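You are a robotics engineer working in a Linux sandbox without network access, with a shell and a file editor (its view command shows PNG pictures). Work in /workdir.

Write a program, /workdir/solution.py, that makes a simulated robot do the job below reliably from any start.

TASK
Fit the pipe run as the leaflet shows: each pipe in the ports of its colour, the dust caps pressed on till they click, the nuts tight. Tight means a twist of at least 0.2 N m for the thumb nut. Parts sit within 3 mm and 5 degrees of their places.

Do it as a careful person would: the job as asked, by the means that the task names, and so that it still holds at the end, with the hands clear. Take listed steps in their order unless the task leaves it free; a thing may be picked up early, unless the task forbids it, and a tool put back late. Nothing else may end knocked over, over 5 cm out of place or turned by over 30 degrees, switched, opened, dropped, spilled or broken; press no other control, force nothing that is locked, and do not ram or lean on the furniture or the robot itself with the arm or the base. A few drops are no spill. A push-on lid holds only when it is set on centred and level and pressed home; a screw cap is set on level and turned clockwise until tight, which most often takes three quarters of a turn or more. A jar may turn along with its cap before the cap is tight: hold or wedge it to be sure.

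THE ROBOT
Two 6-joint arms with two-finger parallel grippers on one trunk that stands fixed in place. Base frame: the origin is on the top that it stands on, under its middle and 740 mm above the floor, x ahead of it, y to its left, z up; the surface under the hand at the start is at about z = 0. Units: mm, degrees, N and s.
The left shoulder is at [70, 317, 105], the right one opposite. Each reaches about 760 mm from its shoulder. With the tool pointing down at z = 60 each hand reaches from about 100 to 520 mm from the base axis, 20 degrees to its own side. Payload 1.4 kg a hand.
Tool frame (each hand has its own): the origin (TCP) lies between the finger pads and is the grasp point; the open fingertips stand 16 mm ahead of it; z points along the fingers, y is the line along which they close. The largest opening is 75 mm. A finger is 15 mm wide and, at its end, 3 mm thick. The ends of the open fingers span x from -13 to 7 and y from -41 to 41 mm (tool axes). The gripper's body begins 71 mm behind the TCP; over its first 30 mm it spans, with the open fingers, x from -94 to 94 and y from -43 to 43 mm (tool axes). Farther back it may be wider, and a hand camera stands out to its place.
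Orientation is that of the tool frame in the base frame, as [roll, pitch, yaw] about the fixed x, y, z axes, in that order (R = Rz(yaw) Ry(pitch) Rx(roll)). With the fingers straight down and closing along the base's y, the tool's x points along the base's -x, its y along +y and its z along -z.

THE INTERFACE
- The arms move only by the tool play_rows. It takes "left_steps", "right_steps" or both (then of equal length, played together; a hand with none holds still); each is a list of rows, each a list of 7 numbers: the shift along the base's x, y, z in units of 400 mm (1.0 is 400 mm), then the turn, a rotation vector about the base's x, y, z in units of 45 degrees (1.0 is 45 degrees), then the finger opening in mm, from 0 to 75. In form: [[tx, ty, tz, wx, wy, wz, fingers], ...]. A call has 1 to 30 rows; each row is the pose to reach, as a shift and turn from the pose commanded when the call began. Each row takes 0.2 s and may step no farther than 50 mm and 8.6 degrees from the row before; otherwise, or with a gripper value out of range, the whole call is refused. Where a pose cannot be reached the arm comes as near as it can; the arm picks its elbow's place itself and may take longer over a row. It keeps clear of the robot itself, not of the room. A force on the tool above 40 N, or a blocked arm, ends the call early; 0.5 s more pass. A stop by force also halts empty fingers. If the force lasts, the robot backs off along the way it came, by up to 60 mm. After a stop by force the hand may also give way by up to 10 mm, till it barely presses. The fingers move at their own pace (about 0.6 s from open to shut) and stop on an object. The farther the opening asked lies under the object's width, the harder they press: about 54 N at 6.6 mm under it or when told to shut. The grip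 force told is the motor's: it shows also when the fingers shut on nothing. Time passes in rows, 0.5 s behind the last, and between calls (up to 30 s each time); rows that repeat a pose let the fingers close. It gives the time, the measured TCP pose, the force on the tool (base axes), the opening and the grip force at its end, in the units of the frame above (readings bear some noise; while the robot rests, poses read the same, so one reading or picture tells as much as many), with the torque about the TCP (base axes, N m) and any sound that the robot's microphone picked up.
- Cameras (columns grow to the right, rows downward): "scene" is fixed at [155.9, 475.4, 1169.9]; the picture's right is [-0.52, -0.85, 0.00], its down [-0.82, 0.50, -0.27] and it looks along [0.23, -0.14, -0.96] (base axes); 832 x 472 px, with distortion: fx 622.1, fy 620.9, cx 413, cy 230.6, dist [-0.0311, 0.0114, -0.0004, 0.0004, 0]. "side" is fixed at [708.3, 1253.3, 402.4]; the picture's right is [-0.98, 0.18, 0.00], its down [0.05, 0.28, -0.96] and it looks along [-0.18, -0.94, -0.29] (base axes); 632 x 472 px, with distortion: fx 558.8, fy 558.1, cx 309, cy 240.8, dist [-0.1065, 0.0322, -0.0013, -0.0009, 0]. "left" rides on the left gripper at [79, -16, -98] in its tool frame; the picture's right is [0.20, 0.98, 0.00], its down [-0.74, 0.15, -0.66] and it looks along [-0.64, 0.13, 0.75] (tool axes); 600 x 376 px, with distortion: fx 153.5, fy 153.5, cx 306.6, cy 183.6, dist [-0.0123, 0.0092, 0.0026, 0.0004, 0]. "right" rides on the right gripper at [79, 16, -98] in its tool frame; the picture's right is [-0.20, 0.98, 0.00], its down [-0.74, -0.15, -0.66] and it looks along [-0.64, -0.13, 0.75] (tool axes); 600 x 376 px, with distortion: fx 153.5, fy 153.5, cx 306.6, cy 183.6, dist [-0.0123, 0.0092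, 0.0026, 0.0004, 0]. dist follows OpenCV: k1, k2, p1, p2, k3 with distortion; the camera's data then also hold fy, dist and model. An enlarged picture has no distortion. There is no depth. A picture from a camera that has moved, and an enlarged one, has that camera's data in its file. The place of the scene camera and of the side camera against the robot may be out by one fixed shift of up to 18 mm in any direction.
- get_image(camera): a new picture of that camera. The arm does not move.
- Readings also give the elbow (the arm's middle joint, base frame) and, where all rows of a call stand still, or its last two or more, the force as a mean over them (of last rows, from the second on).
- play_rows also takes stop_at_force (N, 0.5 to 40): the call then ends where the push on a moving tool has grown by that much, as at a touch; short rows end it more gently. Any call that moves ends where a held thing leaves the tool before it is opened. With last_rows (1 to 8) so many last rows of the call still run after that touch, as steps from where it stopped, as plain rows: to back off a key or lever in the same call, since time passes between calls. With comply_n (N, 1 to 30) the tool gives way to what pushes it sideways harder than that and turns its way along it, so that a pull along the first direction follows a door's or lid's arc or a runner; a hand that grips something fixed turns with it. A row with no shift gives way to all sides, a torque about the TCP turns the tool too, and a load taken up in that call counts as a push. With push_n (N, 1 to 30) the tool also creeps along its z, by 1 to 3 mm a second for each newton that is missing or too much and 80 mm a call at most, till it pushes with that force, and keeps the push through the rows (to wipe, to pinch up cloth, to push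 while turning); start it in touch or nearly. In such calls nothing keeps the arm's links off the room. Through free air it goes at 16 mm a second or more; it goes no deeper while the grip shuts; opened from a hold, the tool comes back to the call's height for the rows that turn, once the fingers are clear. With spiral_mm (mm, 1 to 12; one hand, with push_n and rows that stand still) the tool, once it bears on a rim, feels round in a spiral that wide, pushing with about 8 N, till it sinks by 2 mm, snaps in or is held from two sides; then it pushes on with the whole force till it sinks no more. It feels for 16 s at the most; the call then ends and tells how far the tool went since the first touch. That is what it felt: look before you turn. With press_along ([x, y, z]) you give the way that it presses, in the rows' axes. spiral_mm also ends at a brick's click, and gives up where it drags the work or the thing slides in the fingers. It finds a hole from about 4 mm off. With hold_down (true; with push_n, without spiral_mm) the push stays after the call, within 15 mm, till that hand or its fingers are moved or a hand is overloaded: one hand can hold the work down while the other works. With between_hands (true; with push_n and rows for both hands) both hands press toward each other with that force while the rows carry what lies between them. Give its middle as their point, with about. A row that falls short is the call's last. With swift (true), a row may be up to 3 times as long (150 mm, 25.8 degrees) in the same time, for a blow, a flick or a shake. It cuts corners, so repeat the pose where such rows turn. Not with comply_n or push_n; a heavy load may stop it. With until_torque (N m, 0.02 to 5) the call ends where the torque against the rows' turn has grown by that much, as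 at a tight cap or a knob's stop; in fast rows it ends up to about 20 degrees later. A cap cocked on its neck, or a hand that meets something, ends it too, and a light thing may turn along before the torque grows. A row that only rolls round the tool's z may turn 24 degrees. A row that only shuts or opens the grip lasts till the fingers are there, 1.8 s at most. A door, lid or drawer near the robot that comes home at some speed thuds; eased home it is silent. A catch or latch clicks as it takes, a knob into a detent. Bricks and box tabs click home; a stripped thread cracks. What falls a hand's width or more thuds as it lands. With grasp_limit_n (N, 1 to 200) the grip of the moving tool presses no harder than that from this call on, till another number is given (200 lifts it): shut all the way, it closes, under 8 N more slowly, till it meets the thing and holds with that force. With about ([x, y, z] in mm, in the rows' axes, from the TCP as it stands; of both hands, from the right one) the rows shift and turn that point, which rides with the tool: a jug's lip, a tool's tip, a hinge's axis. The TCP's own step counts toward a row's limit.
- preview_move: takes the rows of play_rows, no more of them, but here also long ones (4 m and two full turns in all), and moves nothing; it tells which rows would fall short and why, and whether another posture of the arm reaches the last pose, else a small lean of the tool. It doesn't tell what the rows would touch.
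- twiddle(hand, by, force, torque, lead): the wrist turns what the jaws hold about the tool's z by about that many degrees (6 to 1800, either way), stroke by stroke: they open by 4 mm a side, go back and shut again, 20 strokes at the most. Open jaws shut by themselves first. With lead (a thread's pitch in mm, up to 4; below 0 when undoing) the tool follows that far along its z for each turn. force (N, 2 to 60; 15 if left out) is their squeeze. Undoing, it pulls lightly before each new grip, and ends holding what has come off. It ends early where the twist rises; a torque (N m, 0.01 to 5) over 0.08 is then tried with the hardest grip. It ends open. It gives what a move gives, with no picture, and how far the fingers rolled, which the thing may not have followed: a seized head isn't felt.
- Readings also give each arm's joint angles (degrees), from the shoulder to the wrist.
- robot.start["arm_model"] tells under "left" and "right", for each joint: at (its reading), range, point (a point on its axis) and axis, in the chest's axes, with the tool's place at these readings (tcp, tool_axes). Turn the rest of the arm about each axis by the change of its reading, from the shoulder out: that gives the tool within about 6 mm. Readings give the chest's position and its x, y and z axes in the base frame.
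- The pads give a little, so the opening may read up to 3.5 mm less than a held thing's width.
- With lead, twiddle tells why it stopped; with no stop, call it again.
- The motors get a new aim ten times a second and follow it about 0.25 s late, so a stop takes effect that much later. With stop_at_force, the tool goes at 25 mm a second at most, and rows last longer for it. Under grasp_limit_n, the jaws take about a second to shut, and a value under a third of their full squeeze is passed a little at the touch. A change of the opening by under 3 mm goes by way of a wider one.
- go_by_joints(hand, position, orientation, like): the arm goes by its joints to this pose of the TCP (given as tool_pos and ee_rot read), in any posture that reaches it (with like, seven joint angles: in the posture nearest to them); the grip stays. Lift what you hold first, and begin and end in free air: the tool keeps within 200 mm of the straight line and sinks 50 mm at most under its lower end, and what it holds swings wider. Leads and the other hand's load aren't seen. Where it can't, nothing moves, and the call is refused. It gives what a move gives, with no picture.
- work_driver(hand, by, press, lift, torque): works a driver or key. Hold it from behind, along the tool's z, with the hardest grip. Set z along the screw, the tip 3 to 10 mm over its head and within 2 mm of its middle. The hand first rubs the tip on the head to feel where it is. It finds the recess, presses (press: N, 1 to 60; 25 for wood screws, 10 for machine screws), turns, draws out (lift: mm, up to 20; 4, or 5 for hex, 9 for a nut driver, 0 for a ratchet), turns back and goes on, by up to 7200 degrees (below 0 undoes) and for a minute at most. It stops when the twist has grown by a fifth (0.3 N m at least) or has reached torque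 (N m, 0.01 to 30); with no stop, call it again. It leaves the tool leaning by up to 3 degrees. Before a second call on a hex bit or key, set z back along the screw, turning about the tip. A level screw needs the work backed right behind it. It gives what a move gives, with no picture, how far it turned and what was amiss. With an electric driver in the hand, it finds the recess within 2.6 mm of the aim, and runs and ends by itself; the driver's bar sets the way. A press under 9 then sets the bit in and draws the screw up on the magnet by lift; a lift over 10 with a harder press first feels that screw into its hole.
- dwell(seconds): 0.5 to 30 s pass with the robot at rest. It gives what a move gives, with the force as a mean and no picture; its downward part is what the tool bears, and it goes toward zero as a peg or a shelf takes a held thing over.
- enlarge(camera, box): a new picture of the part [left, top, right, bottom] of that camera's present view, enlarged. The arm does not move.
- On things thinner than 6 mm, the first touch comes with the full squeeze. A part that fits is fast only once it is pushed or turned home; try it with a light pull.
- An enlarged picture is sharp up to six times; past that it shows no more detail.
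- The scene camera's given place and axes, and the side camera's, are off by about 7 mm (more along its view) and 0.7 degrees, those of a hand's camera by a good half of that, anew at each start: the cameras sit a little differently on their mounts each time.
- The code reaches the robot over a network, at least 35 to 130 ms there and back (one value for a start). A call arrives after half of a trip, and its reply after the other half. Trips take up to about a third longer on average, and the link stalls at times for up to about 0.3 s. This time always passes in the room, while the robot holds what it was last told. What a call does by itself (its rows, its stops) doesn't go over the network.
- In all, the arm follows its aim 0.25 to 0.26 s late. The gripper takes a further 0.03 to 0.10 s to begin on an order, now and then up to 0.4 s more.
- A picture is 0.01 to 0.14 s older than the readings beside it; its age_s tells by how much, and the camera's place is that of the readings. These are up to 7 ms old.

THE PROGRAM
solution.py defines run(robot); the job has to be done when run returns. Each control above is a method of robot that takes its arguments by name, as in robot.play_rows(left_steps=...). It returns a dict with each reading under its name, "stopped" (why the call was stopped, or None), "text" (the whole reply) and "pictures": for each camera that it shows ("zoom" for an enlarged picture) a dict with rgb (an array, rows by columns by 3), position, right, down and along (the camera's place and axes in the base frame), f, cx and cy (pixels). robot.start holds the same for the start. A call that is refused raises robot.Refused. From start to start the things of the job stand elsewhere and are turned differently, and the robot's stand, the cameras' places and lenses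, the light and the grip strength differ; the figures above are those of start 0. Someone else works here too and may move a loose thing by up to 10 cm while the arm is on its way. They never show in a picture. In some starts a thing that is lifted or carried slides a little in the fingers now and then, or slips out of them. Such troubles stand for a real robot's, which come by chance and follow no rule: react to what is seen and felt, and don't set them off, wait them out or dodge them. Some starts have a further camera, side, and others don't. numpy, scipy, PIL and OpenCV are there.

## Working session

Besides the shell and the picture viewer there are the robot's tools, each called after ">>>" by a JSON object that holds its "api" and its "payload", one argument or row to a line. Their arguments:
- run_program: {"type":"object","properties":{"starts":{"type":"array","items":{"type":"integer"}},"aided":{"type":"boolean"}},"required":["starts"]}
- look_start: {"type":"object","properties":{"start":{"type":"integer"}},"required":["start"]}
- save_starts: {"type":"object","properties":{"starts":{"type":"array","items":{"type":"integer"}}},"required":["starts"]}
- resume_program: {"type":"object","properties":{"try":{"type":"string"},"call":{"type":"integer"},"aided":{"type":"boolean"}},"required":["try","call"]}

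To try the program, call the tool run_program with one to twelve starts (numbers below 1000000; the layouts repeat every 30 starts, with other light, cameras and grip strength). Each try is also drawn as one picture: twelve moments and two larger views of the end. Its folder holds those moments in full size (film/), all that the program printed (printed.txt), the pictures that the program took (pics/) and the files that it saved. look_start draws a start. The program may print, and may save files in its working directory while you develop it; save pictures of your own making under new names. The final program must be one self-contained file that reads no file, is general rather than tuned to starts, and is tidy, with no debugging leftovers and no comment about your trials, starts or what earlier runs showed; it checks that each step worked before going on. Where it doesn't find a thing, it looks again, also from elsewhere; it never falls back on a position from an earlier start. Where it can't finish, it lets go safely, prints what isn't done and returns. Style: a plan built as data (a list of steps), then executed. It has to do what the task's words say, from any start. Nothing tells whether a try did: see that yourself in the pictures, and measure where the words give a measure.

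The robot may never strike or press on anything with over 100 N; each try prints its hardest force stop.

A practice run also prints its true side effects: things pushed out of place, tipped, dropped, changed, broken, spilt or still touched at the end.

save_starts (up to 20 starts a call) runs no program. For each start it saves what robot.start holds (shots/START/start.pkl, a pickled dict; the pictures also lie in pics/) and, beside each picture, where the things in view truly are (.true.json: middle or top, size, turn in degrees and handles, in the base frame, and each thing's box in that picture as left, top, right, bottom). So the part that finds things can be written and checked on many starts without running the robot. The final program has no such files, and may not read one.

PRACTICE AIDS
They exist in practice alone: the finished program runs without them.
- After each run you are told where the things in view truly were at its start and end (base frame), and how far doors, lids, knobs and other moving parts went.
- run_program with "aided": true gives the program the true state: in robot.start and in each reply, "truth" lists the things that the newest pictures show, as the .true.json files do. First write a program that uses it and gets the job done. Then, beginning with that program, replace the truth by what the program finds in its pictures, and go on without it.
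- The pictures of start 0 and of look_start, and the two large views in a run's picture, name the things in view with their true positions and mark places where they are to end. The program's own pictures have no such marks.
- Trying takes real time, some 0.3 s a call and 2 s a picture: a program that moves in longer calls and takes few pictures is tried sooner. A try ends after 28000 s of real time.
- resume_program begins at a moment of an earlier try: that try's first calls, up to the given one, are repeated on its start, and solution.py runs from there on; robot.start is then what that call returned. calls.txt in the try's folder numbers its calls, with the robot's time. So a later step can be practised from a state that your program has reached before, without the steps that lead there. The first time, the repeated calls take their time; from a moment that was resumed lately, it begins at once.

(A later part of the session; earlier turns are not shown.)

```bash
cd /workdir && cat src/h_plan.py src/z_run.py src/y_dbg.py
```

```text
# ---------------------------------------------------------------- choosing how to take a thing and where to put it

LOOK_FROM, LOOK_CLOSE, LIFT, HOVER = 50.0, 20.0, 28.0, 18.0
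LONGEST_STROKE, STROKE_STEP = 195.0, 7.5


class Holds:
    """Every way in which one arm could hold a thing at some poses: a cost, with extra added, for each pose and each grip.

    The hand must be able to go up by rise, to draw back by back and to turn the thing by rolls.
    Whether there is room for that is checked only on demand."""

    def __init__(self, space, grips, poses, extra=0.0, rise=LIFT, back=LOOK_FROM, rolls=()):
        self.space, self.grips, self.poses, self.moves = space, grips, poses, (rise, back, rolls)
        self.cost = extra + np.zeros((len(poses), len(grips.poses)))
        self.checked = np.zeros(self.cost.shape, bool)
        at = np.nonzero(np.isfinite(self.cost))
        tools, corners = poses[at[0]] @ grips.poses[at[1]], space.corners
        clear = (tools[:, 2, :3] @ corners[:, :3].T + tools[:, 2, 3:] - corners[:, 3]).min(1) > -1
        self.cost[at[0][~clear], at[1][~clear]] = np.inf
        at, tools = (at[0][clear], at[1][clear]), tools[clear]
        joints = self.stages(*at)
        room, steady = joint_room(joints).min(0), np.abs(joints - joints[0]).max((0, -1)) < 90
        reach = np.linalg.norm(tools[:, :2, 3] - arm_foot(space.arm.hand)[:2], axis=-1)
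        cost = np.maximum(0, 12 - room) / 4 + (reach / 400) ** 2 + np.maximum(0, 180 - reach) / 15 + np.abs(joints[0, :, 5]) / 200
        for q in space.arm.bad_postures:
            cost += 5 * (np.abs(joints - q).max(-1) < 10).any(0)
        self.cost[at] += np.where((room > 1.5) & steady, cost, np.inf)

    def stages(self, pose_index, grip_index):
        """The readings that the arm goes through with these holds."""
        (rise, back, rolls), T, held = self.moves, self.poses[pose_index], self.grips.poses[grip_index]
        tool = T @ held
        stages = [tool, backed(tool, back / 2), backed(tool, back), raised(tool, rise / 2), raised(tool, rise)]
        return self.space.arm.joints(np.array(stages + [T @ flat_pose(0, 0, 0, roll) @ held for roll in rolls]))

    def check(self, grip_index):
        """Adds the cost of a tight fit to the best pose for this grip, and tells whether that had been done before."""
        at = self.cost[:, grip_index].argmin(), grip_index
        if self.checked[at]:
            return True
        self.checked[at], least = True, np.inf
        for q in self.stages(*at):
            fingers, bulk, floor = self.space.gaps(q)
            least = min(least, fingers, bulk, 3 * floor)
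            if min(fingers, bulk) < 0.5:
                self.cost[at] = np.inf
                break
        self.cost[at] += 0.7 * max(0.0, 7 - least)
        return False


class Carry:
    """The cheapest way, if under limit, for one arm to take a thing with one of some holds and to leave it with another."""

    def __init__(self, thing, start, end, limit=np.inf):
        self.thing, self.arm, self.grips, self.cost = thing, start.space.arm, start.grips, np.inf
        total = self.grips.costs + start.cost.min(0) + end.cost.min(0)
        while total.min() < limit:
            best = total.argmin()
            if start.check(best) and end.check(best):
                self.cost, self.grip = total[best], self.grips.poses[best]
                self.turn = thing.kind.turns[start.cost[:, best].argmin()]
                self.goal = end.poses[end.cost[:, best].argmin()]
                return
            total[best] = self.grips.costs[best] + start.cost[:, best].min() + end.cost[:, best].min()


def free_spots(space, fixture, kind, count):
    """Some upright poses on the bench with room all round, each with a cost for a part that may fall or roll there."""
    chance, found = np.random.default_rng(count), []
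    points = place(fixture.where(), np.c_[BENCH_AREA, np.zeros(len(BENCH_AREA))])
    reach = np.min([np.linalg.norm(points - arm_foot(hand), axis=1) for hand in SIDE], 0)
    points = points[(reach > 170) & (reach < 470) & (BENCH_AREA[:, 1] > -270)]
    for x, y, _ in points[chance.integers(len(points), size=8 * count)]:
        T = flat_pose(x, y, kind.stand, chance.uniform(0, 180))
        gap = space.obstacles.gap(place_balls(T, kind.balls), 80.0) if len(found) < count else 0.0
        if gap > 18:
            found.append((T, (80 - gap) / 8))
    return sorted(found, key=lambda spot: spot[1])


def spot_for_held(scene, fixture, thing, width):
    """The best pose on the bench at which the arm can let the thing go, held as it is."""
    kind, grips = thing.kind, Grips(width, LET_GO, [(inv(thing.pose), 0.0)])
    space, best, least = Space(scene, thing.parent, grips.opening, (thing,)), None, np.inf
    for T, cramped in free_spots(space, fixture, kind, 120):
        way = np.linalg.norm(T[:3, 3] - thing.where()[:3, 3]) / 200
        holds = Holds(space, grips, T @ kind.drops, kind.drop_costs[:, None] + way + cramped / 2)
        while holds.cost.min() < least:
            if holds.check(0):
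                best, least = holds.poses[holds.cost.argmin()], holds.cost.min()
    if best is None:
        raise Trouble(f"no room to set the {kind.name} down")
    return best


class Planner:
    """Finds the best way to bring one thing to its seat, or with no seat out of the way, as if some others were gone.

    berth is how far the hands keep from the arms' feet."""

    def __init__(self, scene, fixture, thing, berth, seat=None, without=()):
        self.scene, self.fixture, self.thing, self.kind, self.seat = scene, fixture, thing, thing.kind, seat
        self.berth = berth
        self.spaces = lru_cache(lambda opening: [Space(scene, arm, opening, (thing, *without), None, berth) for arm in scene.arms])
        self.neighbours = [t for t in scene.things if t.parent is None and t not in (fixture, thing, *without)]
        self.upright = np.where(self.kind.drop_costs < SPRAWL_COST, self.kind.drop_costs, np.inf)
        self.starts = self.holds_at(thing.where(), self.kind.families)
        self.ends = seat and [Holds(space, self.kind.grips, fixture.where() @ seat.pose @ self.kind.turns,
                                    np.where(self.kind.square, 0, np.inf), seat.rise + HOVER, LIFT, seat.rolls)
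                              for space in self.spaces(self.kind.width + 2 * LET_GO)]
        self.direct = seat and self.cheapest(self.starts, self.ends)

    def holds_at(self, T, families):
        """The holds of each arm, first those of the first family."""
        return [Holds(space, grips, T @ self.kind.turns) for grips in families for space in self.spaces(grips.opening)]

    def cheapest(self, starts, ends, limit=np.inf):
        return min((Carry(self.thing, start, end, limit) for start, end in zip(starts, ends)), key=lambda carry: carry.cost)

    def to_spot(self, all_starts, T, extra, limit):
        """The cheapest carry from these holds to a free spot, if under limit, with an extra cost for each way to let go there."""
        best = None
        for start in all_starts:
            wanted = extra[:, None] + start.grips.costs + start.cost.min(0) < limit
            if wanted.any():
                end = Holds(start.space, start.grips, T @ self.kind.drops, np.where(wanted, extra[:, None], np.inf))
                carry = Carry(self.thing, start, end, limit)
                if carry.cost < limit:
                    best, limit = carry, carry.cost
        return best

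    def onward(self, T, carry, limit):
        """What it costs to go on from this spot after a carry to it: to the seat, or first to stand the thing up."""
        if tilt_of(carry.goal) > 45:
            carry = self.to_spot(self.holds_at(self.kind.tipped(carry.goal), self.kind.families[1:]), T, self.upright, limit)
            return carry.cost if carry else np.inf
        between = self.holds_at(T, [self.kind.grips])
        return self.cheapest(between, self.ends or between, limit).cost

    def relay(self):
        """The first carry of a way over a free spot, or None where that is no better than going straight."""
        first, limit = None, self.direct.cost - 7 if self.seat else np.inf
        if limit < 4 or np.isinf(self.cheapest(self.starts, self.starts).cost):
            return None
        for count, extra in ((60, self.upright), (180, self.upright), (120, self.kind.drop_costs)):
            for T, cramped in free_spots(self.starts[0].space, self.fixture, self.kind, count):
                there = self.to_spot(self.starts, T, extra + cramped * ((extra > 0) | (self.seat is None)), limit - 2)
                total = there.cost + self.onward(T, there, limit - there.cost) if there else np.inf
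                if total < limit:
                    first, limit = there, total
            if np.isfinite(limit):
                break
        return first

    def near(self, thing):
        """How near another thing lies to the way that this one goes up from where it is and down onto its seat."""
        way = [raised(self.thing.where(), by) for by in (20, 35, 50)]
        way += [raised(self.fixture.where() @ self.seat.pose, by) for by in np.linspace(0, self.seat.rise + HOVER, 8)]
        balls = np.vstack([place_balls(T, self.kind.balls) for T in way])
        return Obstacles([(thing.kind.solids, thing.where(), 0.0)]).gap(balls, 150.0)

    def hardship(self):
        """The cost of the easiest hold where the thing lies and of that at its seat; endless if the thing itself has no room."""
        if any(self.near(thing) < 1.5 for thing in self.neighbours):
            return np.inf
        return (self.cheapest(self.starts, self.starts).cost + self.cheapest(self.ends, self.ends).cost) / 2

    def clearing(self):
        """A carry that takes a neighbour out of the way, or None where that would not make things much easier."""
        def without(*others):
            return Planner(self.scene, self.fixture, self.thing, self.berth, self.seat, others).hardship()
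        hardship = self.hardship()
        near = sorted((thing for thing in self.neighbours if self.near(thing) < 130), key=self.near)
        if hardship > 9 and near and without(*near) < hardship - 6:
            for thing in sorted(near, key=without):
                carry = Planner(self.scene, self.fixture, thing, self.berth).relay()
                if carry:
                    return carry
        return None


def best_carry(scene, fixture, things, seat):
    """The carry to do now for the sake of one of these things, and whether it ends at the seat."""
    for berth in FOOT_BERTHS:
        for planner in sorted((Planner(scene, fixture, thing, berth, seat) for thing in things), key=lambda p: p.direct.cost):
            first = planner.clearing() or planner.relay()
            dbg("plan", planner.kind.name, berth, "direct", planner.direct.arm.hand, planner.direct.cost, "first", first and (first.thing.kind.name, first.arm.hand, first.cost))  #dbg
            if first or np.isfinite(planner.direct.cost):
                return first or planner.direct, first is None
    raise Trouble(f"no way found to bring the {things[0].kind.name} to its place")


def best_stroke(space, kind, centre):
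    """The tool's poses along the longest clockwise stroke, leaning little, that turns a nut at this pose, and its worth."""
    circle, best, most = centre @ np.array([flat_pose(0, 0, 0, -yaw) for yaw in np.arange(0, 360, STROKE_STEP)]), None, 0.0
    for grip_pose, cost in sorted(zip(kind.grips.poses, kind.grips.costs), key=lambda each: each[1]):
        if most >= LONGEST_STROKE / (1 + cost / 3):
            break
        joints = space.arm.joints(circle @ grip_pose)
        free = np.array([joint_room(q) > 5 and space.gaps(q).min() > 3 for q in joints])
        onward = free & np.roll(free, -1) & (np.abs(np.roll(joints, -1, 0) - joints).max(1) < 20)
        behind = space.arm.joints(backed(circle @ grip_pose, LIFT))
        for first in np.nonzero(joint_room(behind) > 2)[0]:
            steps = min(np.argmin(np.r_[np.roll(onward, -first), False]), int(LONGEST_STROKE / STROKE_STEP))
            if steps * STROKE_STEP / (1 + cost / 3) > most and space.gaps(behind[first]).min() > 3:
                best, most = np.roll(circle, -first, 0)[:steps + 1] @ grip_pose, steps * STROKE_STEP / (1 + cost / 3)
    return best, most


class Seat:
    """Where a part ends up on the base plate, from how far above that it is guided, and what turns it needs room for."""

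    def __init__(self, part, x, y, z, yaw, top, rolls=()):
        self.kind, self.pose, self.rolls = KINDS[part], flat_pose(x, y, z, yaw), rolls
        self.rise = top - place(self.pose, self.kind.tips)[0, 2]


BLOCK_SEAT = {"black": PEDESTAL_TOP, "brown": PEDESTAL_TOP + 18, "cream": PEDESTAL_TOP + 42}
NUT_SEAT = BLOCK_SEAT["cream"] + BLOCK_HEIGHT["cream"]
CORNERS = [(-1, 1), (1, 1), (-1, -1), (1, -1)]


def cap_seats():
    return [Seat("cap", sx * NIPPLE[0], sy * NIPPLE[1], PORT_TOP, 0, NIPPLE_TOP) for sx, sy in CORNERS]


def block_seats(colour):
    return [Seat(colour, x, 0, BLOCK_SEAT[colour], 90, STUD_TOP) for x in (-STUD[0], STUD[0])]


def pipe_seats(*colours):
    return [Seat(c, 0, PORTS[c][1], PORT_FLOOR + pipe_height(c), 0, PORT_TOP) for c in colours]


def nut_seats():
    return [Seat("nut", sx * STUD[0], sy * STUD[1], NUT_SEAT, 0, STUD_TOP, (-30, -60)) for sx, sy in CORNERS]


# ---------------------------------------------------------------- the job

PLAN = [
    ("press the dust caps on", cap_seats(), Handling.click_on),
    ("lay the black blocks", block_seats("black"), Handling.push_on),
    ("plug in the short pipes", pipe_seats("yellow", "blue", "red"), Handling.push_on),
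    ("lay the brown blocks", block_seats("brown"), Handling.push_on),
    ("plug in the long pipes", pipe_seats("purple", "green"), Handling.push_on),
    ("lay the cream blocks", block_seats("cream"), Handling.push_on),
    ("tighten the thumb nuts", nut_seats(), Handling.screw_on),
]


def run(robot):
    robot = Counted(robot)  #dbg
    todo = [(name, seat, skill) for name, seats, skill in PLAN for seat in seats]
    fitter = Fitter(robot, [seat.kind for _, seat, _ in todo])
    if RESUME:  #dbg
        fitter = dbg_load(RESUME, robot); del todo[:len(todo) - fitter.left]; fitter.get_bearings = fitter.find_parts = lambda: None  #dbg
    try:
        fitter.get_bearings()
        fitter.find_parts()
        while todo:
            fitter.left = len(todo); vars(fitter).pop("get_bearings", 0); vars(fitter).pop("find_parts", 0); dbg_snap(fitter, f"{19 - len(todo)} {todo[0][1].kind.name}")  #dbg
            _, seat, skill = todo[0]
            fitter.fill(seat, skill)
            todo.pop(0)
    except Trouble as trouble:
        print(f"Stopped, since {trouble}.")
    except Exception:  #dbg
        print(traceback.format_exc()[-400:]); dbg_save(); return  #dbg
    fitter.stand_back()
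    print("Not done: " + "; ".join(dict.fromkeys(name for name, _, _ in todo)) + "." if todo else "The pipe run is fitted.")
    print(19 - len(todo), DBG["t"], DBG["pics"], round(time.time() - DBG["wall"]), sum("TROUBLE" in l for l in DBG["lines"])); dbg_save()  #dbg


# ---------------------------------------------------------------- development only
import pickle, time, base64, zlib, traceback
np.set_printoptions(precision=2, suppress=True, linewidth=220)
DBG = dict(calls=0, pics=0, t=0.0, notes=[], lines=[], plays=[], exams=[], traces=[], snaps={}, wall=time.time())


class Counted:
    def __init__(self, robot):
        self._robot, self.start, self.Refused = robot, robot.start, robot.Refused

    def __getattr__(self, name):
        def call(**k):
            DBG["calls"] += 1
            r = getattr(self._robot, name)(**k)
            DBG["t"] = r.get("t", DBG["t"])
            return r
        return call


def dbg(*a):
    def f(x):
        if isinstance(x, (float, np.floating)): return f"{x:.2f}"
        if isinstance(x, tuple): return "(" + " ".join(map(f, x)) + ")"
        return str(x)
    DBG["lines"].append(f"[{DBG['calls']} {DBG['t']:.0f}s] " + " ".join(map(f, a)))


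def dbg_play(arm, reply):
    DBG["plays"].append(dict(call=DBG["calls"], h=arm.hand, t=reply["t"], aim=arm.aim.copy(), q=arm.q.copy(), force=arm.force, moment=reply.get(arm.hand + "_moment"), width=arm.width,
                             squeeze=arm.squeeze, text=reply["text"], T=arm.where()))


def dbg_picture(picture):
    DBG["pics"] += 1
    picture.index, picture.call = DBG["pics"], DBG["calls"]


def dbg_fit(tag, job, arm, thing, pictures, fit, seen, guess=None):
    guess = thing.where() if guess is None else guess
    dbg(tag, arm.hand[0], thing.kind.name, "pic", [p.call for p in pictures], "ok" if seen else "NO", "sup", fit.support, "n", int(fit.count), "moved", nudge_of(inv(guess) @ fit.pose).round(1),
        "at", fit.pose[:3, 3].round())
    DBG["notes"].append(dict(tag=tag, call=DBG["calls"], h=arm.hand, kind=thing.kind.name, pics=[p.call for p in pictures], camera=arm.camera(), guess=guess, pose=fit.pose, seen=seen,
                             support=fit.support, count=fit.count, width=arm.width, tool=arm.where(), q=arm.q.copy(), gain=arm.gain, spread=getattr(fit, "spread", None),
                             others=[(t.kind.name, t.where()) for t in job.scene.things if t is not thing]))


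def dbg_examine(job, thing, traces, at, radius, fit):
    dbg("examine", thing.kind.name, at.round(), "pics", [t.picture.call for t in traces], *(("NONE",) if fit is None else ("sup", fit.support, "n", int(fit.count), "mid", place(fit.pose, thing.kind.middle).round(1), "tilt", tilt_of(fit.pose), "yaw", yaw_of(fit.pose), "flat", settled(thing.kind, fit.pose)[1])))
    DBG["exams"].append(dict(call=DBG["calls"], kind=thing.kind.name, at=at, radius=radius, pose=fit and fit.pose, support=fit and fit.support, views=[t.saved for t in traces]))


def dbg_trace(job, arm, trace):
    trace.saved = dict(call=trace.picture.call, camera=trace.camera, gain=arm.gain, hand=arm.hand, arms=[(a.q.copy(), a.terms.copy(), a.width) for a in job.arms],
                       things=[(t.kind.name, t.where()) for t in job.scene.things], kind=trace.kind.name)
    DBG["traces"].append(trace.saved)
    return trace


def all_kinds():
    return {k.name: k for k in list(KINDS.values()) + [FIXTURE, TRAY, LEAFLET, ROOM]}


class Saver(pickle.Pickler):
    def persistent_id(self, o):
        if isinstance(o, Kind): return "K" + o.name
        if isinstance(o, Counted): return "R"
        if isinstance(o, np.random.Generator): return "G"
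        if isinstance(o, Picture): return "P" + zlib.compress(pickle.dumps({k: v for k, v in vars(o).items() if k not in ("rgb", "features", "slopes")})).hex()
        if isinstance(o, type) and o.__name__ in globals() and globals()[o.__name__] is o and hasattr(o, "__dict__") and o.__module__ == Kind.__module__: return "C" + o.__name__


def dbg_snap(job, label):
    import io
    b = io.BytesIO(); Saver(b, 2).dump(job)
    DBG["snaps"][DBG["calls"]] = (label, zlib.compress(b.getvalue()))
    dbg("SNAP", label)
    dbg_save()


def dbg_load(data, robot):
    import io

    class Loader(pickle.Unpickler):
        def persistent_load(self, k):
            if k[0] == "K": return all_kinds()[k[1:]]
            if k[0] == "G": return np.random.default_rng(1)
            if k[0] == "C": return globals()[k[1:]]
            if k[0] == "P":
                p = Picture.__new__(Picture); vars(p).update(pickle.loads(zlib.decompress(bytes.fromhex(k[1:])))); p.rgb = np.zeros((376, 600, 3), np.uint8); return p
            return robot
    return Loader(io.BytesIO(zlib.decompress(data))).load()


def dbg_save():
    open("log.txt", "w").write("\n".join(DBG["lines"]) + "\n")
    pickle.dump({k: DBG[k] for k in ("notes", "plays", "snaps", "exams", "traces")}, open("log.pkl", "wb"))
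```

```bash
cd /workdir && sed -n 1,270p src/i_skills.py
```

```text
# ---------------------------------------------------------------- handling the parts

PADS = np.array([(0.0, -6.0, 9.0), (0.0, 6.0, 9.0)])
JOINT_COARSENESS = np.array([30, 0.3, 4, 0.3, 0.3, 0.1])
SEARCH = np.array([(0, 0), (0, 0), (0, 1.5), (0, -1.5), (1.5, 0), (-1.5, 0), (0, 3), (0, -3), (2.2, 1.5), (-2.2, -1.5)])
THREAD_LENGTH, THREAD_PITCH, TIGHT = 7.0, 1.25, 0.65


class Lost(Trouble):
    """A thing is not where it was believed to be."""


def close_in(arm, errors, weight):
    """One small move that lessens errors(q), rows of x, y and z in mm, made with the joints that are best at it."""
    now = errors(arm.q)
    rates = np.stack([(errors(arm.q + 0.1 * joint) - now) / 0.1 for joint in np.eye(6)], -1)
    A, b = (rates * np.array(weight)[:, None]).reshape(-1, 6), -(now * weight).ravel()
    arm.trim(np.linalg.solve(A.T @ A + np.diag(JOINT_COARSENESS ** 2), A.T @ b))


def squared(kind, held):
    """A thing's pose in the tool once the pads have turned its sides flat against them. A pipe stays as it is."""
    if kind.stand:
        return held
    normal = held[:3, np.abs(held[1, :3]).argmax()]
    flat = np.cross(normal, (0.0, 1.0, 0.0))
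    swing = turn(np.degrees(np.arcsin(np.linalg.norm(flat))) * unit(flat) * np.sign(normal[1]))
    return pose(PADS.mean(0), swing) @ pose(-PADS.mean(0)) @ held


class Handling:
    """One carry as it is done: the arm takes the thing, and sets it down or guides it onto its seat."""

    def __init__(self, lookout, carry):
        self.lookout, self.scene, self.fixture = lookout, lookout.scene, lookout.fixture
        self.carry, self.arm, self.thing, self.kind = carry, carry.arm, carry.thing, carry.thing.kind
        self.width, self.planned = carry.grips.width, squared(self.kind, inv(carry.grip))
        self.goal, self.rise = inv(self.fixture.where()) @ carry.goal @ carry.grip @ self.planned, 0.0

    def grasp_pose(self):
        return self.thing.where() @ self.carry.turn @ self.carry.grip

    def sight(self, shift, by_colour):
        """Looks at the loose thing, which may have been moved by about this much."""
        kind, thing = self.kind, self.thing
        self.scene.loosen(thing, resting_spread(kind, thing.where(), shift, shift / 2, (1 if kind.round else 9, 1, 0.1, 0.3, 0.1, 1)))
        least, sure = (0.35, 0.7 if kind.stand else 0.52) if by_colour else (0.33 + 0.07 * (shift > 1), 0.0)
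        if not self.lookout.correct(self.arm, thing, self.lookout.snap(self.arm, thing), least, sure):
            raise Lost(f"the {kind.name} is not where it was")

    def take(self):
        """Brings the hand to the loose thing, looking as it comes, and closes on it."""
        arm = self.arm
        arm.set_grip(self.carry.grips.opening)
        self.lookout.travel(arm, arm.joints(backed(self.grasp_pose(), LOOK_FROM)))
        for _ in range(3):
            self.sight(3.0, not self.thing.examined)
            if np.linalg.norm(backed(self.grasp_pose(), LOOK_FROM)[:3, 3] - arm.where()[:3, 3]) < 8:
                break
            arm.glide(backed(self.grasp_pose(), LOOK_FROM))
        arm.glide(backed(self.grasp_pose(), LOOK_CLOSE))
        self.sight(0.4, False)
        self.grasp(self.grasp_pose(), self.carry.grip)

    def lift(self):
        self.arm.glide(raised(self.arm.where(), LIFT), stride=CREEP)

    def reach(self, tool):
        """Brings the open fingers to this pose, from behind it."""
        arm, behind = self.arm, backed(tool, LOOK_CLOSE)
        if np.linalg.norm(behind[:3, 3] - arm.where()[:3, 3]) > 6:
            arm.glide(behind, stride=8)
        for _ in range(3):
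            if np.abs(place(inv(tool) @ arm.where(), PADS.mean(0))[:2]).max() > 2.5:
                close_in(arm, lambda q: place(arm.where(q), PADS) - place(behind, PADS), (0.7, 0.7, 0.7))
        arm.glide(backed(tool, 0.6 * LOOK_CLOSE), backed(tool, 1.0), stride=8)
        for _ in range(5):
            miss = (place(arm.where(), PADS) - place(tool, PADS)).mean(0)
            dbg("grasp miss", miss, "push", arm.push())  #dbg
            if abs(miss[2]) < 1.2 and np.linalg.norm(miss) < 2.2 or arm.push() > 6:
                break
            close_in(arm, lambda q: place(arm.where(q), PADS) - place(tool, PADS), (0.7, 0.7, 0.7))
        if np.linalg.norm(miss) > 4:
            raise Trouble(f"something is in the way of the fingers at the {self.kind.name}")

    def grasp(self, tool, grip_pose):
        arm, kind = self.arm, self.kind
        self.reach(tool)
        off = nudge_of(inv(arm.where()) @ tool) * (1, 0, 1, kind.stand > 0, 1, 0)
        arm.set_grip(0)
        dbg("closed", arm.width, arm.squeeze, "off", off)  #dbg
        if not self.holding():
            raise Lost(f"the fingers missed the {kind.name}")
        self.scene.put(self.thing, nudge(off) @ squared(kind, inv(grip_pose)), arm, np.zeros((6, 6)))
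        self.scene.loosen(self.thing, self.play_in_grip(1.0, 1.2) + spread_of(0, 0, 0, 0.6 * (kind.stand > 0), 0, 0))

    def holding(self):
        return abs(self.arm.width - self.width + 1) < 3.5 and self.arm.squeeze > 8

    def play_in_grip(self, shift, swing):
        """The spread of a thing that may have slid this far between the pads, and swung about the closing line."""
        to_thing = carry_over(inv(self.thing.pose) @ pose(PADS.mean(0)))
        return to_thing @ spread_of(shift, 0.3, 0.8 * shift, 0.5, swing, 0.5) @ to_thing.T

    def check_hold(self):
        """Looks at how the thing sits in the fingers, and tells whether it has slid."""
        arm, thing, before = self.arm, self.thing, self.thing.where()
        if not self.holding():
            raise Lost(f"the {self.kind.name} slipped out")
        picture = self.lookout.snap(arm, thing, thing.kind.around(before, 8))
        fits = []
        for slack in ((3, 3), (7, 12)):
            if not fits or fits[0].support < 0.55:
                loose = self.play_in_grip(*slack) + spread_of(0, 0, 0, (slack[1] - 3) * (self.kind.stand > 0), 0, 0)
                fits.append(fit_body([self.scene.view(arm, picture, thing)], self.kind.solids, before, loose))
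        fit = fits[-1] if fits[-1].support > fits[0].support + 0.05 else fits[0]
        moves = place(fit.pose, self.kind.tips) - place(before, self.kind.tips)
        across = np.linalg.norm(np.cross(moves, unit(place(before, self.kind.tips) - arm.camera()[:3, 3])), axis=1).max()
        slid = fit.support > 0.3 and across > 1.5
        dbg("hold", "across", across, "sup", fit.support, nudge_of(inv(before) @ fit.pose), "SLID" * int(slid))  #dbg
        if slid:
            self.scene.put(thing, inv(arm.where()) @ fit.pose, arm, self.play_in_grip(2, 2))
        self.lookout.correct(arm, thing, picture, 0.25)
        return slid

    def check_reach(self):
        """Makes sure that the thing, as it now sits in the fingers, is held well and can be brought to its goal."""
        off = nudge_of(pose(-PADS.mean(0)) @ self.thing.pose @ inv(self.planned) @ pose(PADS.mean(0)))
        space = Space(self.scene, self.arm, self.width + 4, (self.thing,), None, FOOT_BERTHS[-1])
        ends = self.arm.joints(np.array([self.tool_at(0), self.tool_at(self.rise + HOVER)]))
        dbg("off plan", off, "room", joint_room(ends), "gap", space.gaps(ends[0]) if joint_room(ends[0]) > -9 else None)  #dbg
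        loosely = off[2] > 5 or self.kind.round and abs(off[0]) > 5
        if loosely or joint_room(ends).min() < -2 or space.gaps(ends[0]).min() < -3:
            raise Trouble(f"the {self.kind.name} sits badly in the fingers")

    def misses(self, q=None):
        """How far each tip of the held thing lies from where it is to end, in the goal's level frame."""
        now = inv(self.fixture.where()) @ self.arm.where(q) @ self.thing.pose
        return (place(now, self.kind.tips) - place(self.goal, self.kind.tips)) @ self.kind.level_frame(self.goal)[:3, :3]

    def height(self):
        return self.misses()[:, 2].max()

    def tool_at(self, height, yaw=0.0):
        return self.fixture.where() @ raised(self.goal, height) @ flat_pose(0, 0, 0, yaw) @ inv(self.thing.pose)

    def sight_fixture(self, points):
        return self.lookout.correct(self.arm, self.fixture, self.lookout.snap(self.arm, self.fixture, points), 0.3)

    def take_aim(self):
        """Looks at the held thing and at its seat."""
        if self.check_hold():
            self.check_reach()
        points = np.vstack([self.kind.around(self.fixture.where() @ self.goal, 45), self.kind.around(self.thing.where(), 5)])
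        if not self.sight_fixture(points) and not self.sight_fixture(None):
            raise Trouble("the base plate does not show where it should")

    def step_to(self, height, aside=0.0):
        wanted = np.c_[aside + np.zeros((len(self.kind.tips), 2)), np.full(len(self.kind.tips), height)]
        close_in(self.arm, lambda q: self.misses(q) - wanted, (1.0, 1.0, 0.5))
        dbg("step", height, "miss", self.misses().ravel(), "lag", self.arm.aim - self.arm.q, "F", self.arm.force, "push", self.arm.push())  #dbg

    def line_up(self, aside):
        """Brings the tips just over their holes or pins, or this far beside them."""
        for _ in range(3):
            misses = self.misses()
            if np.abs(misses[:, :2]).max() > 5 or np.abs(misses[:, 2] - self.rise - 6).max() > 5.5:
                self.arm.glide(self.tool_at(self.rise + 7), stride=CREEP)
                self.take_aim()
        for _ in range(6):
            misses = self.misses()
            if np.abs(misses[:, :2] - aside).max() < 0.4 and np.abs(misses[:, 2] - self.rise - 2.5).max() < 2:
                break
            self.step_to(np.clip(misses[:, 2].mean(), self.rise + 2, self.rise + 3), aside)

    def sink(self, height, aside, force):
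        """Lowers the thing by small steps until it is down to this height or bears on something with this force."""
        for _ in range(14):
            before = self.misses()[:, 2].mean()
            self.step_to(before - 2, aside)
            if self.height() < height or self.arm.push() > force and self.misses()[:, 2].mean() > before - 1:
                break

    def is_over(self, seat):
        """Whether the held thing is on its holes or pins already. If so, it is to end turned as it is."""
        now = inv(self.fixture.where()) @ self.thing.where()
        goal = max(seat.pose @ self.kind.turns, key=lambda T: T[:3, 0] @ now[:3, 0])
        off = place(inv(goal) @ now, self.kind.tips) - self.kind.tips
        over = tilt_of(now) < 12 and np.abs(off[:, :2]).max() < 4 and off[:, 2].max() < seat.rise + 2
        if over:
            self.goal = goal
        return over

    def enter(self, seat, attempt):
        """Brings the thing over its seat, and tries there and then beside there, until the attempt finds no tip blocked."""
        self.rise, blocked = seat.rise, np.ones(len(self.kind.tips), bool)
        if self.is_over(seat) and not attempt(0.0).any():
            return
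        self.lift()
        self.withdraw(HOVER)
        self.check_hold()
        self.check_reach()
        self.lookout.travel(self.arm, self.arm.joints(self.tool_at(self.rise + HOVER)))
        self.take_aim()
        for x, y in sorted(SEARCH, key=lambda by: np.hypot(by[0] * (2.2 if self.kind.stand else 1.0), by[1])):
            aside = np.c_[x + 0 * blocked, y * blocked]
            self.line_up(aside)
            blocked = attempt(aside)
            if not blocked.any():
                return
            dbg("ON RIM", x, y, self.misses().ravel())  #dbg
            self.withdraw(7)
            self.take_aim()
        raise Trouble(f"the {self.kind.name} does not go on")

    def slip_in(self, aside):
        """Lowers the tips into their holes or over their pins, and tells which of them are blocked."""
        self.sink(self.rise - (5 if self.kind.round else 7), aside, 4.5)
        if not self.kind.round:
            self.check_hold()
        misses = self.misses()
        return (misses[:, 2] > self.rise - 4) | (np.linalg.norm(misses[:, :2], axis=1) > 4.5)

    def withdraw(self, clear):
        """Lifts the held thing until its tips are this far above their holes or pins."""
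        for _ in range(8):
            misses = self.misses()
            if misses[:, 2].min() > self.rise + clear - 3 or np.abs(misses[:, :2]).max() > 15:
                break
            self.arm.glide(self.tool_at(min(self.rise + clear, misses[:, 2].mean() + 20)), stride=CREEP)

    def lower(self):
        """Slides the thing down its guides to just above its seat."""
        stalls = 0
        while self.height() > 7:
            before = self.height()
            self.arm.glide(self.tool_at(max(2.0, before - 20)), stride=CREEP)
            dbg("lower", self.misses().ravel(), "push", self.arm.push())  #dbg
            stalls += self.height() > before - 2
            if stalls > 3:
                raise Trouble(f"the {self.kind.name} jams")

    def clicked(self):
        return any("snap" in sound or "click" in sound for sound in self.arm.sounds)

    def press(self, forces, done):
        for force in forces:
            self.arm.bear(force)
            dbg("press", force, self.misses().ravel(), "F", self.arm.force, "push", self.arm.push(), self.arm.sounds)  #dbg
            if done():
                break

    def let_go(self, above=0.0):
        self.scene.put(self.thing, raised(self.goal, above), self.fixture, spread_of(0.4, 0.4, 0.7, 0.3, 0.3, 0.3))
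        self.arm.bear(0)
        self.arm.set_grip(self.width + 2 * LET_GO)

    def gap_to_seat(self):
        """Draws back, and sees how far the thing stands above its seat."""
        arm, thing = self.arm, self.thing
        for back in (LIFT, 15.0):
            arm.draw_back(back)
            self.scene.put(thing, self.goal, self.fixture, spread_of(0.5, 0.5, 3.5, 1, 1 if self.kind.round else 2, 0.3))
            self.sight_fixture(self.kind.around(thing.where(), 45))
            if self.lookout.correct(arm, thing, self.lookout.snap(arm, thing), 0.35):
                gaps = place(inv(self.goal) @ thing.pose, self.kind.tips)[:, 2] - self.kind.tips[:, 2]
                dbg("SEATED", self.kind.name, gaps)  #dbg
                return gaps.max()
```

```bash
cd /workdir && sed -n 270,510p src/i_skills.py
```

```text
                return gaps.max()
        raise Lost(f"the {self.kind.name} is not on its seat")

    def seat_with(self, seat, press_home):
        """Puts the thing on its seat, and takes hold of it again for as long as it is not home."""
        for attempt in range(3):
            self.enter(seat, self.slip_in)
            self.lower()
            home, held = press_home(attempt), self.thing.pose
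            self.let_go()
            if self.gap_to_seat() < 2 + 0.4 * attempt and home:
                self.scene.put(self.thing, self.goal, self.fixture, spread_of(0.4, 0.4, 0.7, 0.3, 0.3, 0.3))
                return
            self.grasp(self.thing.where() @ inv(held), inv(held))
        raise Trouble(f"the {self.kind.name} does not go home")

    def push_on(self, seat):
        def press_home(attempt):
            self.press((3, 6, 10) if attempt == 0 else (6, 12, 18), lambda: attempt == 0 and self.height() < 1)
            return True
        self.seat_with(seat, press_home)

    def click_on(self, seat):
        def press_home(attempt):
            self.press((5, 9, 13, 18, 26), self.clicked)
            return self.clicked() or attempt > 0
        self.arm.sounds.clear()
        self.seat_with(seat, press_home)

    def catch_thread(self, aside):
        """Rests the nut on its stud, turns it a little, and tells by a light pull whether it is still loose."""
        arm = self.arm
        self.sink(self.rise - 4, aside, 3.0)
        try:
            arm.follow([arm.joints(self.tool_at(self.height() - 3, yaw)) for yaw in np.arange(-7.5, -61, -7.5)], SLOW, 8.0)
            rest = self.height()
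            arm.glide(self.tool_at(rest + 8, -60), stride=CREEP)
        except Slipped:
            return np.array([False])
        dbg("nut pulled", rest, self.height() - rest, arm.force, arm.sounds)  #dbg
        return np.array([self.height() > rest + 4.5])

    def holds_twist(self):
        """Twists the nut with the hardest grip, and tells whether it stands against that."""
        arm = self.arm
        arm.set_grip(0)
        if not self.holding():
            raise Lost("the thumb nut is not on its stud")
        for twist in (0.6 * TIGHT, TIGHT, TIGHT, TIGHT, TIGHT):
            before = arm.q[5]  #dbg
            try:
                arm.bear(0, twist)
            except Slipped:
                return True
            dbg("twist", twist, "turned", before - arm.q[5], arm.twist())  #dbg
            if arm.twist() > 0.8 * TIGHT or arm.twist() < 0.3 * twist:
                break
        return arm.twist() > 0.6 * TIGHT

    def turn_along(self, path):
        """Turns the nut through these readings with a light grip, and tells whether it has grown stiff."""
        try:
            self.arm.follow(list(path), SLOW + 4, 8.0)
        except Slipped:
            return True
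        dbg("turned", "twist", self.arm.twist(), "M", DBG["plays"][-1]["moment"], self.arm.width, self.arm.squeeze)  #dbg
        return self.arm.twist() > 0.3

    def take_up_stroke(self):
        """Brings the open fingers of the arm that turns it best around the nut. Gives the stroke in the base plate's frame."""
        nut, opening = self.thing, self.kind.width + 2 * SIDE_ROOM
        middle = self.fixture.where() @ raised(self.goal, THREAD_LENGTH / 2)
        self.arm.draw_back(LIFT)
        strokes = {arm: best_stroke(Space(self.scene, arm, opening, (nut,)), self.kind, middle) for arm in self.scene.arms}
        self.arm = arm = max(strokes, key=lambda each: strokes[each][1] * (1.5 if each is self.arm else 1.0))
        if strokes[arm][0] is None:
            raise Trouble("no room to turn the thumb nut")
        stroke = inv(self.fixture.where()) @ strokes[arm][0]
        dbg("stroke", arm.hand, len(stroke), turn_of(stroke[0, :3, :3] @ TOOL_DOWN))  #dbg
        arm.set_grip(opening)
        self.lookout.travel(arm, arm.joints(backed(self.fixture.where() @ stroke[0], LIFT)))
        self.sight_fixture(self.kind.around(nut.where(), 70))
        self.scene.put(nut, raised(self.goal, THREAD_LENGTH), self.fixture, spread_of(0.4, 0.4, 3, 0.3, 0.3, 0.3))
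        self.lookout.correct(arm, nut, self.lookout.snap(arm, nut), 0.35)
        self.reach(self.fixture.where() @ stroke[0])
        return stroke

    def tighten(self):
        """Runs the nut down stroke by stroke with a grip that slips before it can do harm, and then twists it tight."""
        stroke, arm = self.take_up_stroke(), self.arm
        back, forth = (arm.joints(raised(self.fixture.where() @ stroke, by)) for by in (0.0, -1.0))
        turns, stiff = 0.0, False

        def step_reached():
            return int(np.abs(back - arm.q).max(1).argmin())
        while turns < THREAD_LENGTH / THREAD_PITCH + 4:
            if (stiff or turns > THREAD_LENGTH / THREAD_PITCH + 1) and self.holds_twist():
                return
            arm.set_grip(self.kind.width - 3.5)
            if not self.holding():
                raise Lost("the thumb nut is not on its stud")
            rest = forth[min(step_reached() + 1, len(forth) - 1):]
            stiff = any(self.turn_along(piece) for piece in np.array_split(rest, 1 if turns < 4.3 else (len(rest) + 8) // 9))
            turns += max(1, step_reached()) * STROKE_STEP / 360
            dbg("turns", turns, stiff)  #dbg
            arm.set_grip(self.kind.width + 2 * SIDE_ROOM)
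            arm.follow(list(back[max(0, step_reached() - 1)::-1]), SLOW + 4, 8.0)
        raise Trouble("the thumb nut does not come tight")

    def screw_on(self, seat):
        self.enter(seat, self.catch_thread)
        for _ in range(3):
            self.let_go(THREAD_LENGTH)
            tight = False
            try:
                self.tighten()
                tight = True
                self.let_go()
                if self.gap_to_seat() < 3:
                    return
            except Trouble as trouble:
                dbg("TROUBLE nut", trouble)  #dbg
                if tight and isinstance(trouble, Lost):
                    return
                if isinstance(trouble, Lost):
                    raise
                self.arm.bad_postures.append(self.arm.q)
        raise Trouble("the thumb nut does not go down tight")

    def set_down(self, upright):
        """Lowers the thing onto the bench, where it is to stand upright or else to tip over as it will."""
        arm, thing, kind = self.arm, self.thing, self.kind
        self.check_hold()
        self.lookout.travel(arm, arm.joints(self.tool_at(LIFT)))
        self.check_hold()
        arm.glide(self.tool_at(LIFT - 10), self.tool_at(5), stride=CREEP)
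        self.sink(-12, self.misses()[:, :2], 2.5)
        T = thing.where()
        dbg("set down", self.misses().ravel(), tilt_of(T))  #dbg
        arm.bear(0)
        T = flat_pose(*T[:2, 3], kind.stand, yaw_of(T)) if upright else T
        self.scene.put(thing, T, None, resting_spread(kind, T, 3, 1))
        arm.set_grip(self.width + 2 * (SIDE_ROOM if upright else LET_GO))
        arm.draw_back(LOOK_FROM)

    def put_aside(self):
        """Takes the held thing off its guides, if it is on them, and sets it down on a free spot."""
        self.withdraw(HOVER)
        self.check_hold()
        self.goal, self.rise = inv(self.fixture.where()) @ spot_for_held(self.scene, self.fixture, self.thing, self.width), 0.0
        self.set_down(False)


class Fitter(Seeker):
    """Fits the parts one after another, and picks up again after what goes wrong."""

    handling = None

    def find_parts(self):
        self.survey()
        for part in self.missing():
            self.seek(part)

    def loose(self, kind):
        """The parts of this kind that are still to be fitted and whose places are known, of which there must be one."""
        wanted = [part for part in self.parts if part.kind is kind and part.parent is None]
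        if not set(wanted) & set(self.scene.things):
            self.seek(wanted[0])
        found = [part for part in wanted if part in self.scene.things]
        if not found:
            raise Trouble(f"no {kind.name} was found")
        return found

    def advance(self, seat, skill):
        """Does the next carry that this seat calls for, and tells whether the seat is filled."""
        carry, final = best_carry(self.scene, self.fixture, self.loose(seat.kind), seat)
        dbg("carry", carry.thing.kind.name, carry.arm.hand, carry.thing.kind.families.index(carry.grips), turn_of(carry.grip[:3, :3] @ TOOL_DOWN), carry.grip[:3, 3], "from", carry.thing.where()[:3, 3].round(), "to", carry.goal[:3, 3].round(), "tilt", tilt_of(carry.goal))  #dbg
        upright = tilt_of(carry.goal) < 1 and not carry.thing.examined
        self.handling = Handling(self, carry)
        self.handling.take()
        if final:
            skill(self.handling, seat)
        else:
            self.handling.lift()
            self.handling.set_down(upright)
        self.handling = None
        if not final and not upright:
            self.seek(carry.thing)
        return final

    def fill(self, seat, skill):
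        """Brings a part to this seat and makes it fast there."""
        mishaps = 0
        for _ in range(24):
            try:
                self.recover(mishaps)
                if self.advance(seat, skill):
                    return
            except Trouble as trouble:
                dbg("TROUBLE", type(trouble).__name__, trouble)  #dbg
                self.arms[0].robot.get_image(camera="scene")  #dbg
                mishaps += 1 if self.handling else 3
                if mishaps > 8 or self.handling and self.handling.thing.parent is self.fixture and not isinstance(trouble, Lost):
                    raise
                if self.handling and not isinstance(trouble, Slipped):
                    self.handling.arm.bad_postures.append(self.handling.arm.q)
        raise Trouble(f"the {seat.kind.name} could not be fitted")

    def free_hand(self):
        """Empties the hand after a carry that went wrong, and draws it back."""
        arm, thing = self.handling.arm, self.handling.thing
        if thing.parent is arm and self.handling.holding():
            self.handling.put_aside()
        opening, self.handling = self.handling.width + 2 * LET_GO, None
        if thing.parent is arm:
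            self.forget(thing)
        arm.set_grip(max(arm.width + 6, opening))
        if arm.where()[2, 3] < 160:
            arm.draw_back(LIFT)

    def recover(self, mishaps):
        """Finds the thing again after a carry that went wrong, and its neighbours too if this is not the first time."""
        if self.handling:
            thing = self.handling.thing
            self.free_hand()
            self.seek(thing)
            for part in self.parts * (mishaps % 2 == 0):
                if part is not thing and part.parent is None and np.linalg.norm(part.where()[:3, 3] - thing.where()[:3, 3]) < 130:
                    self.seek(part)

    def stand_back(self):
        """Sets down what a hand still holds, and takes both hands away from the work."""
        for tidy in [self.free_hand] * bool(self.handling) + [lambda arm=arm: self.travel(arm, arm.rest) for arm in self.arms]:
            try:
                tidy()
            except Trouble as trouble:
                print(f"While standing back: {trouble}.")
```

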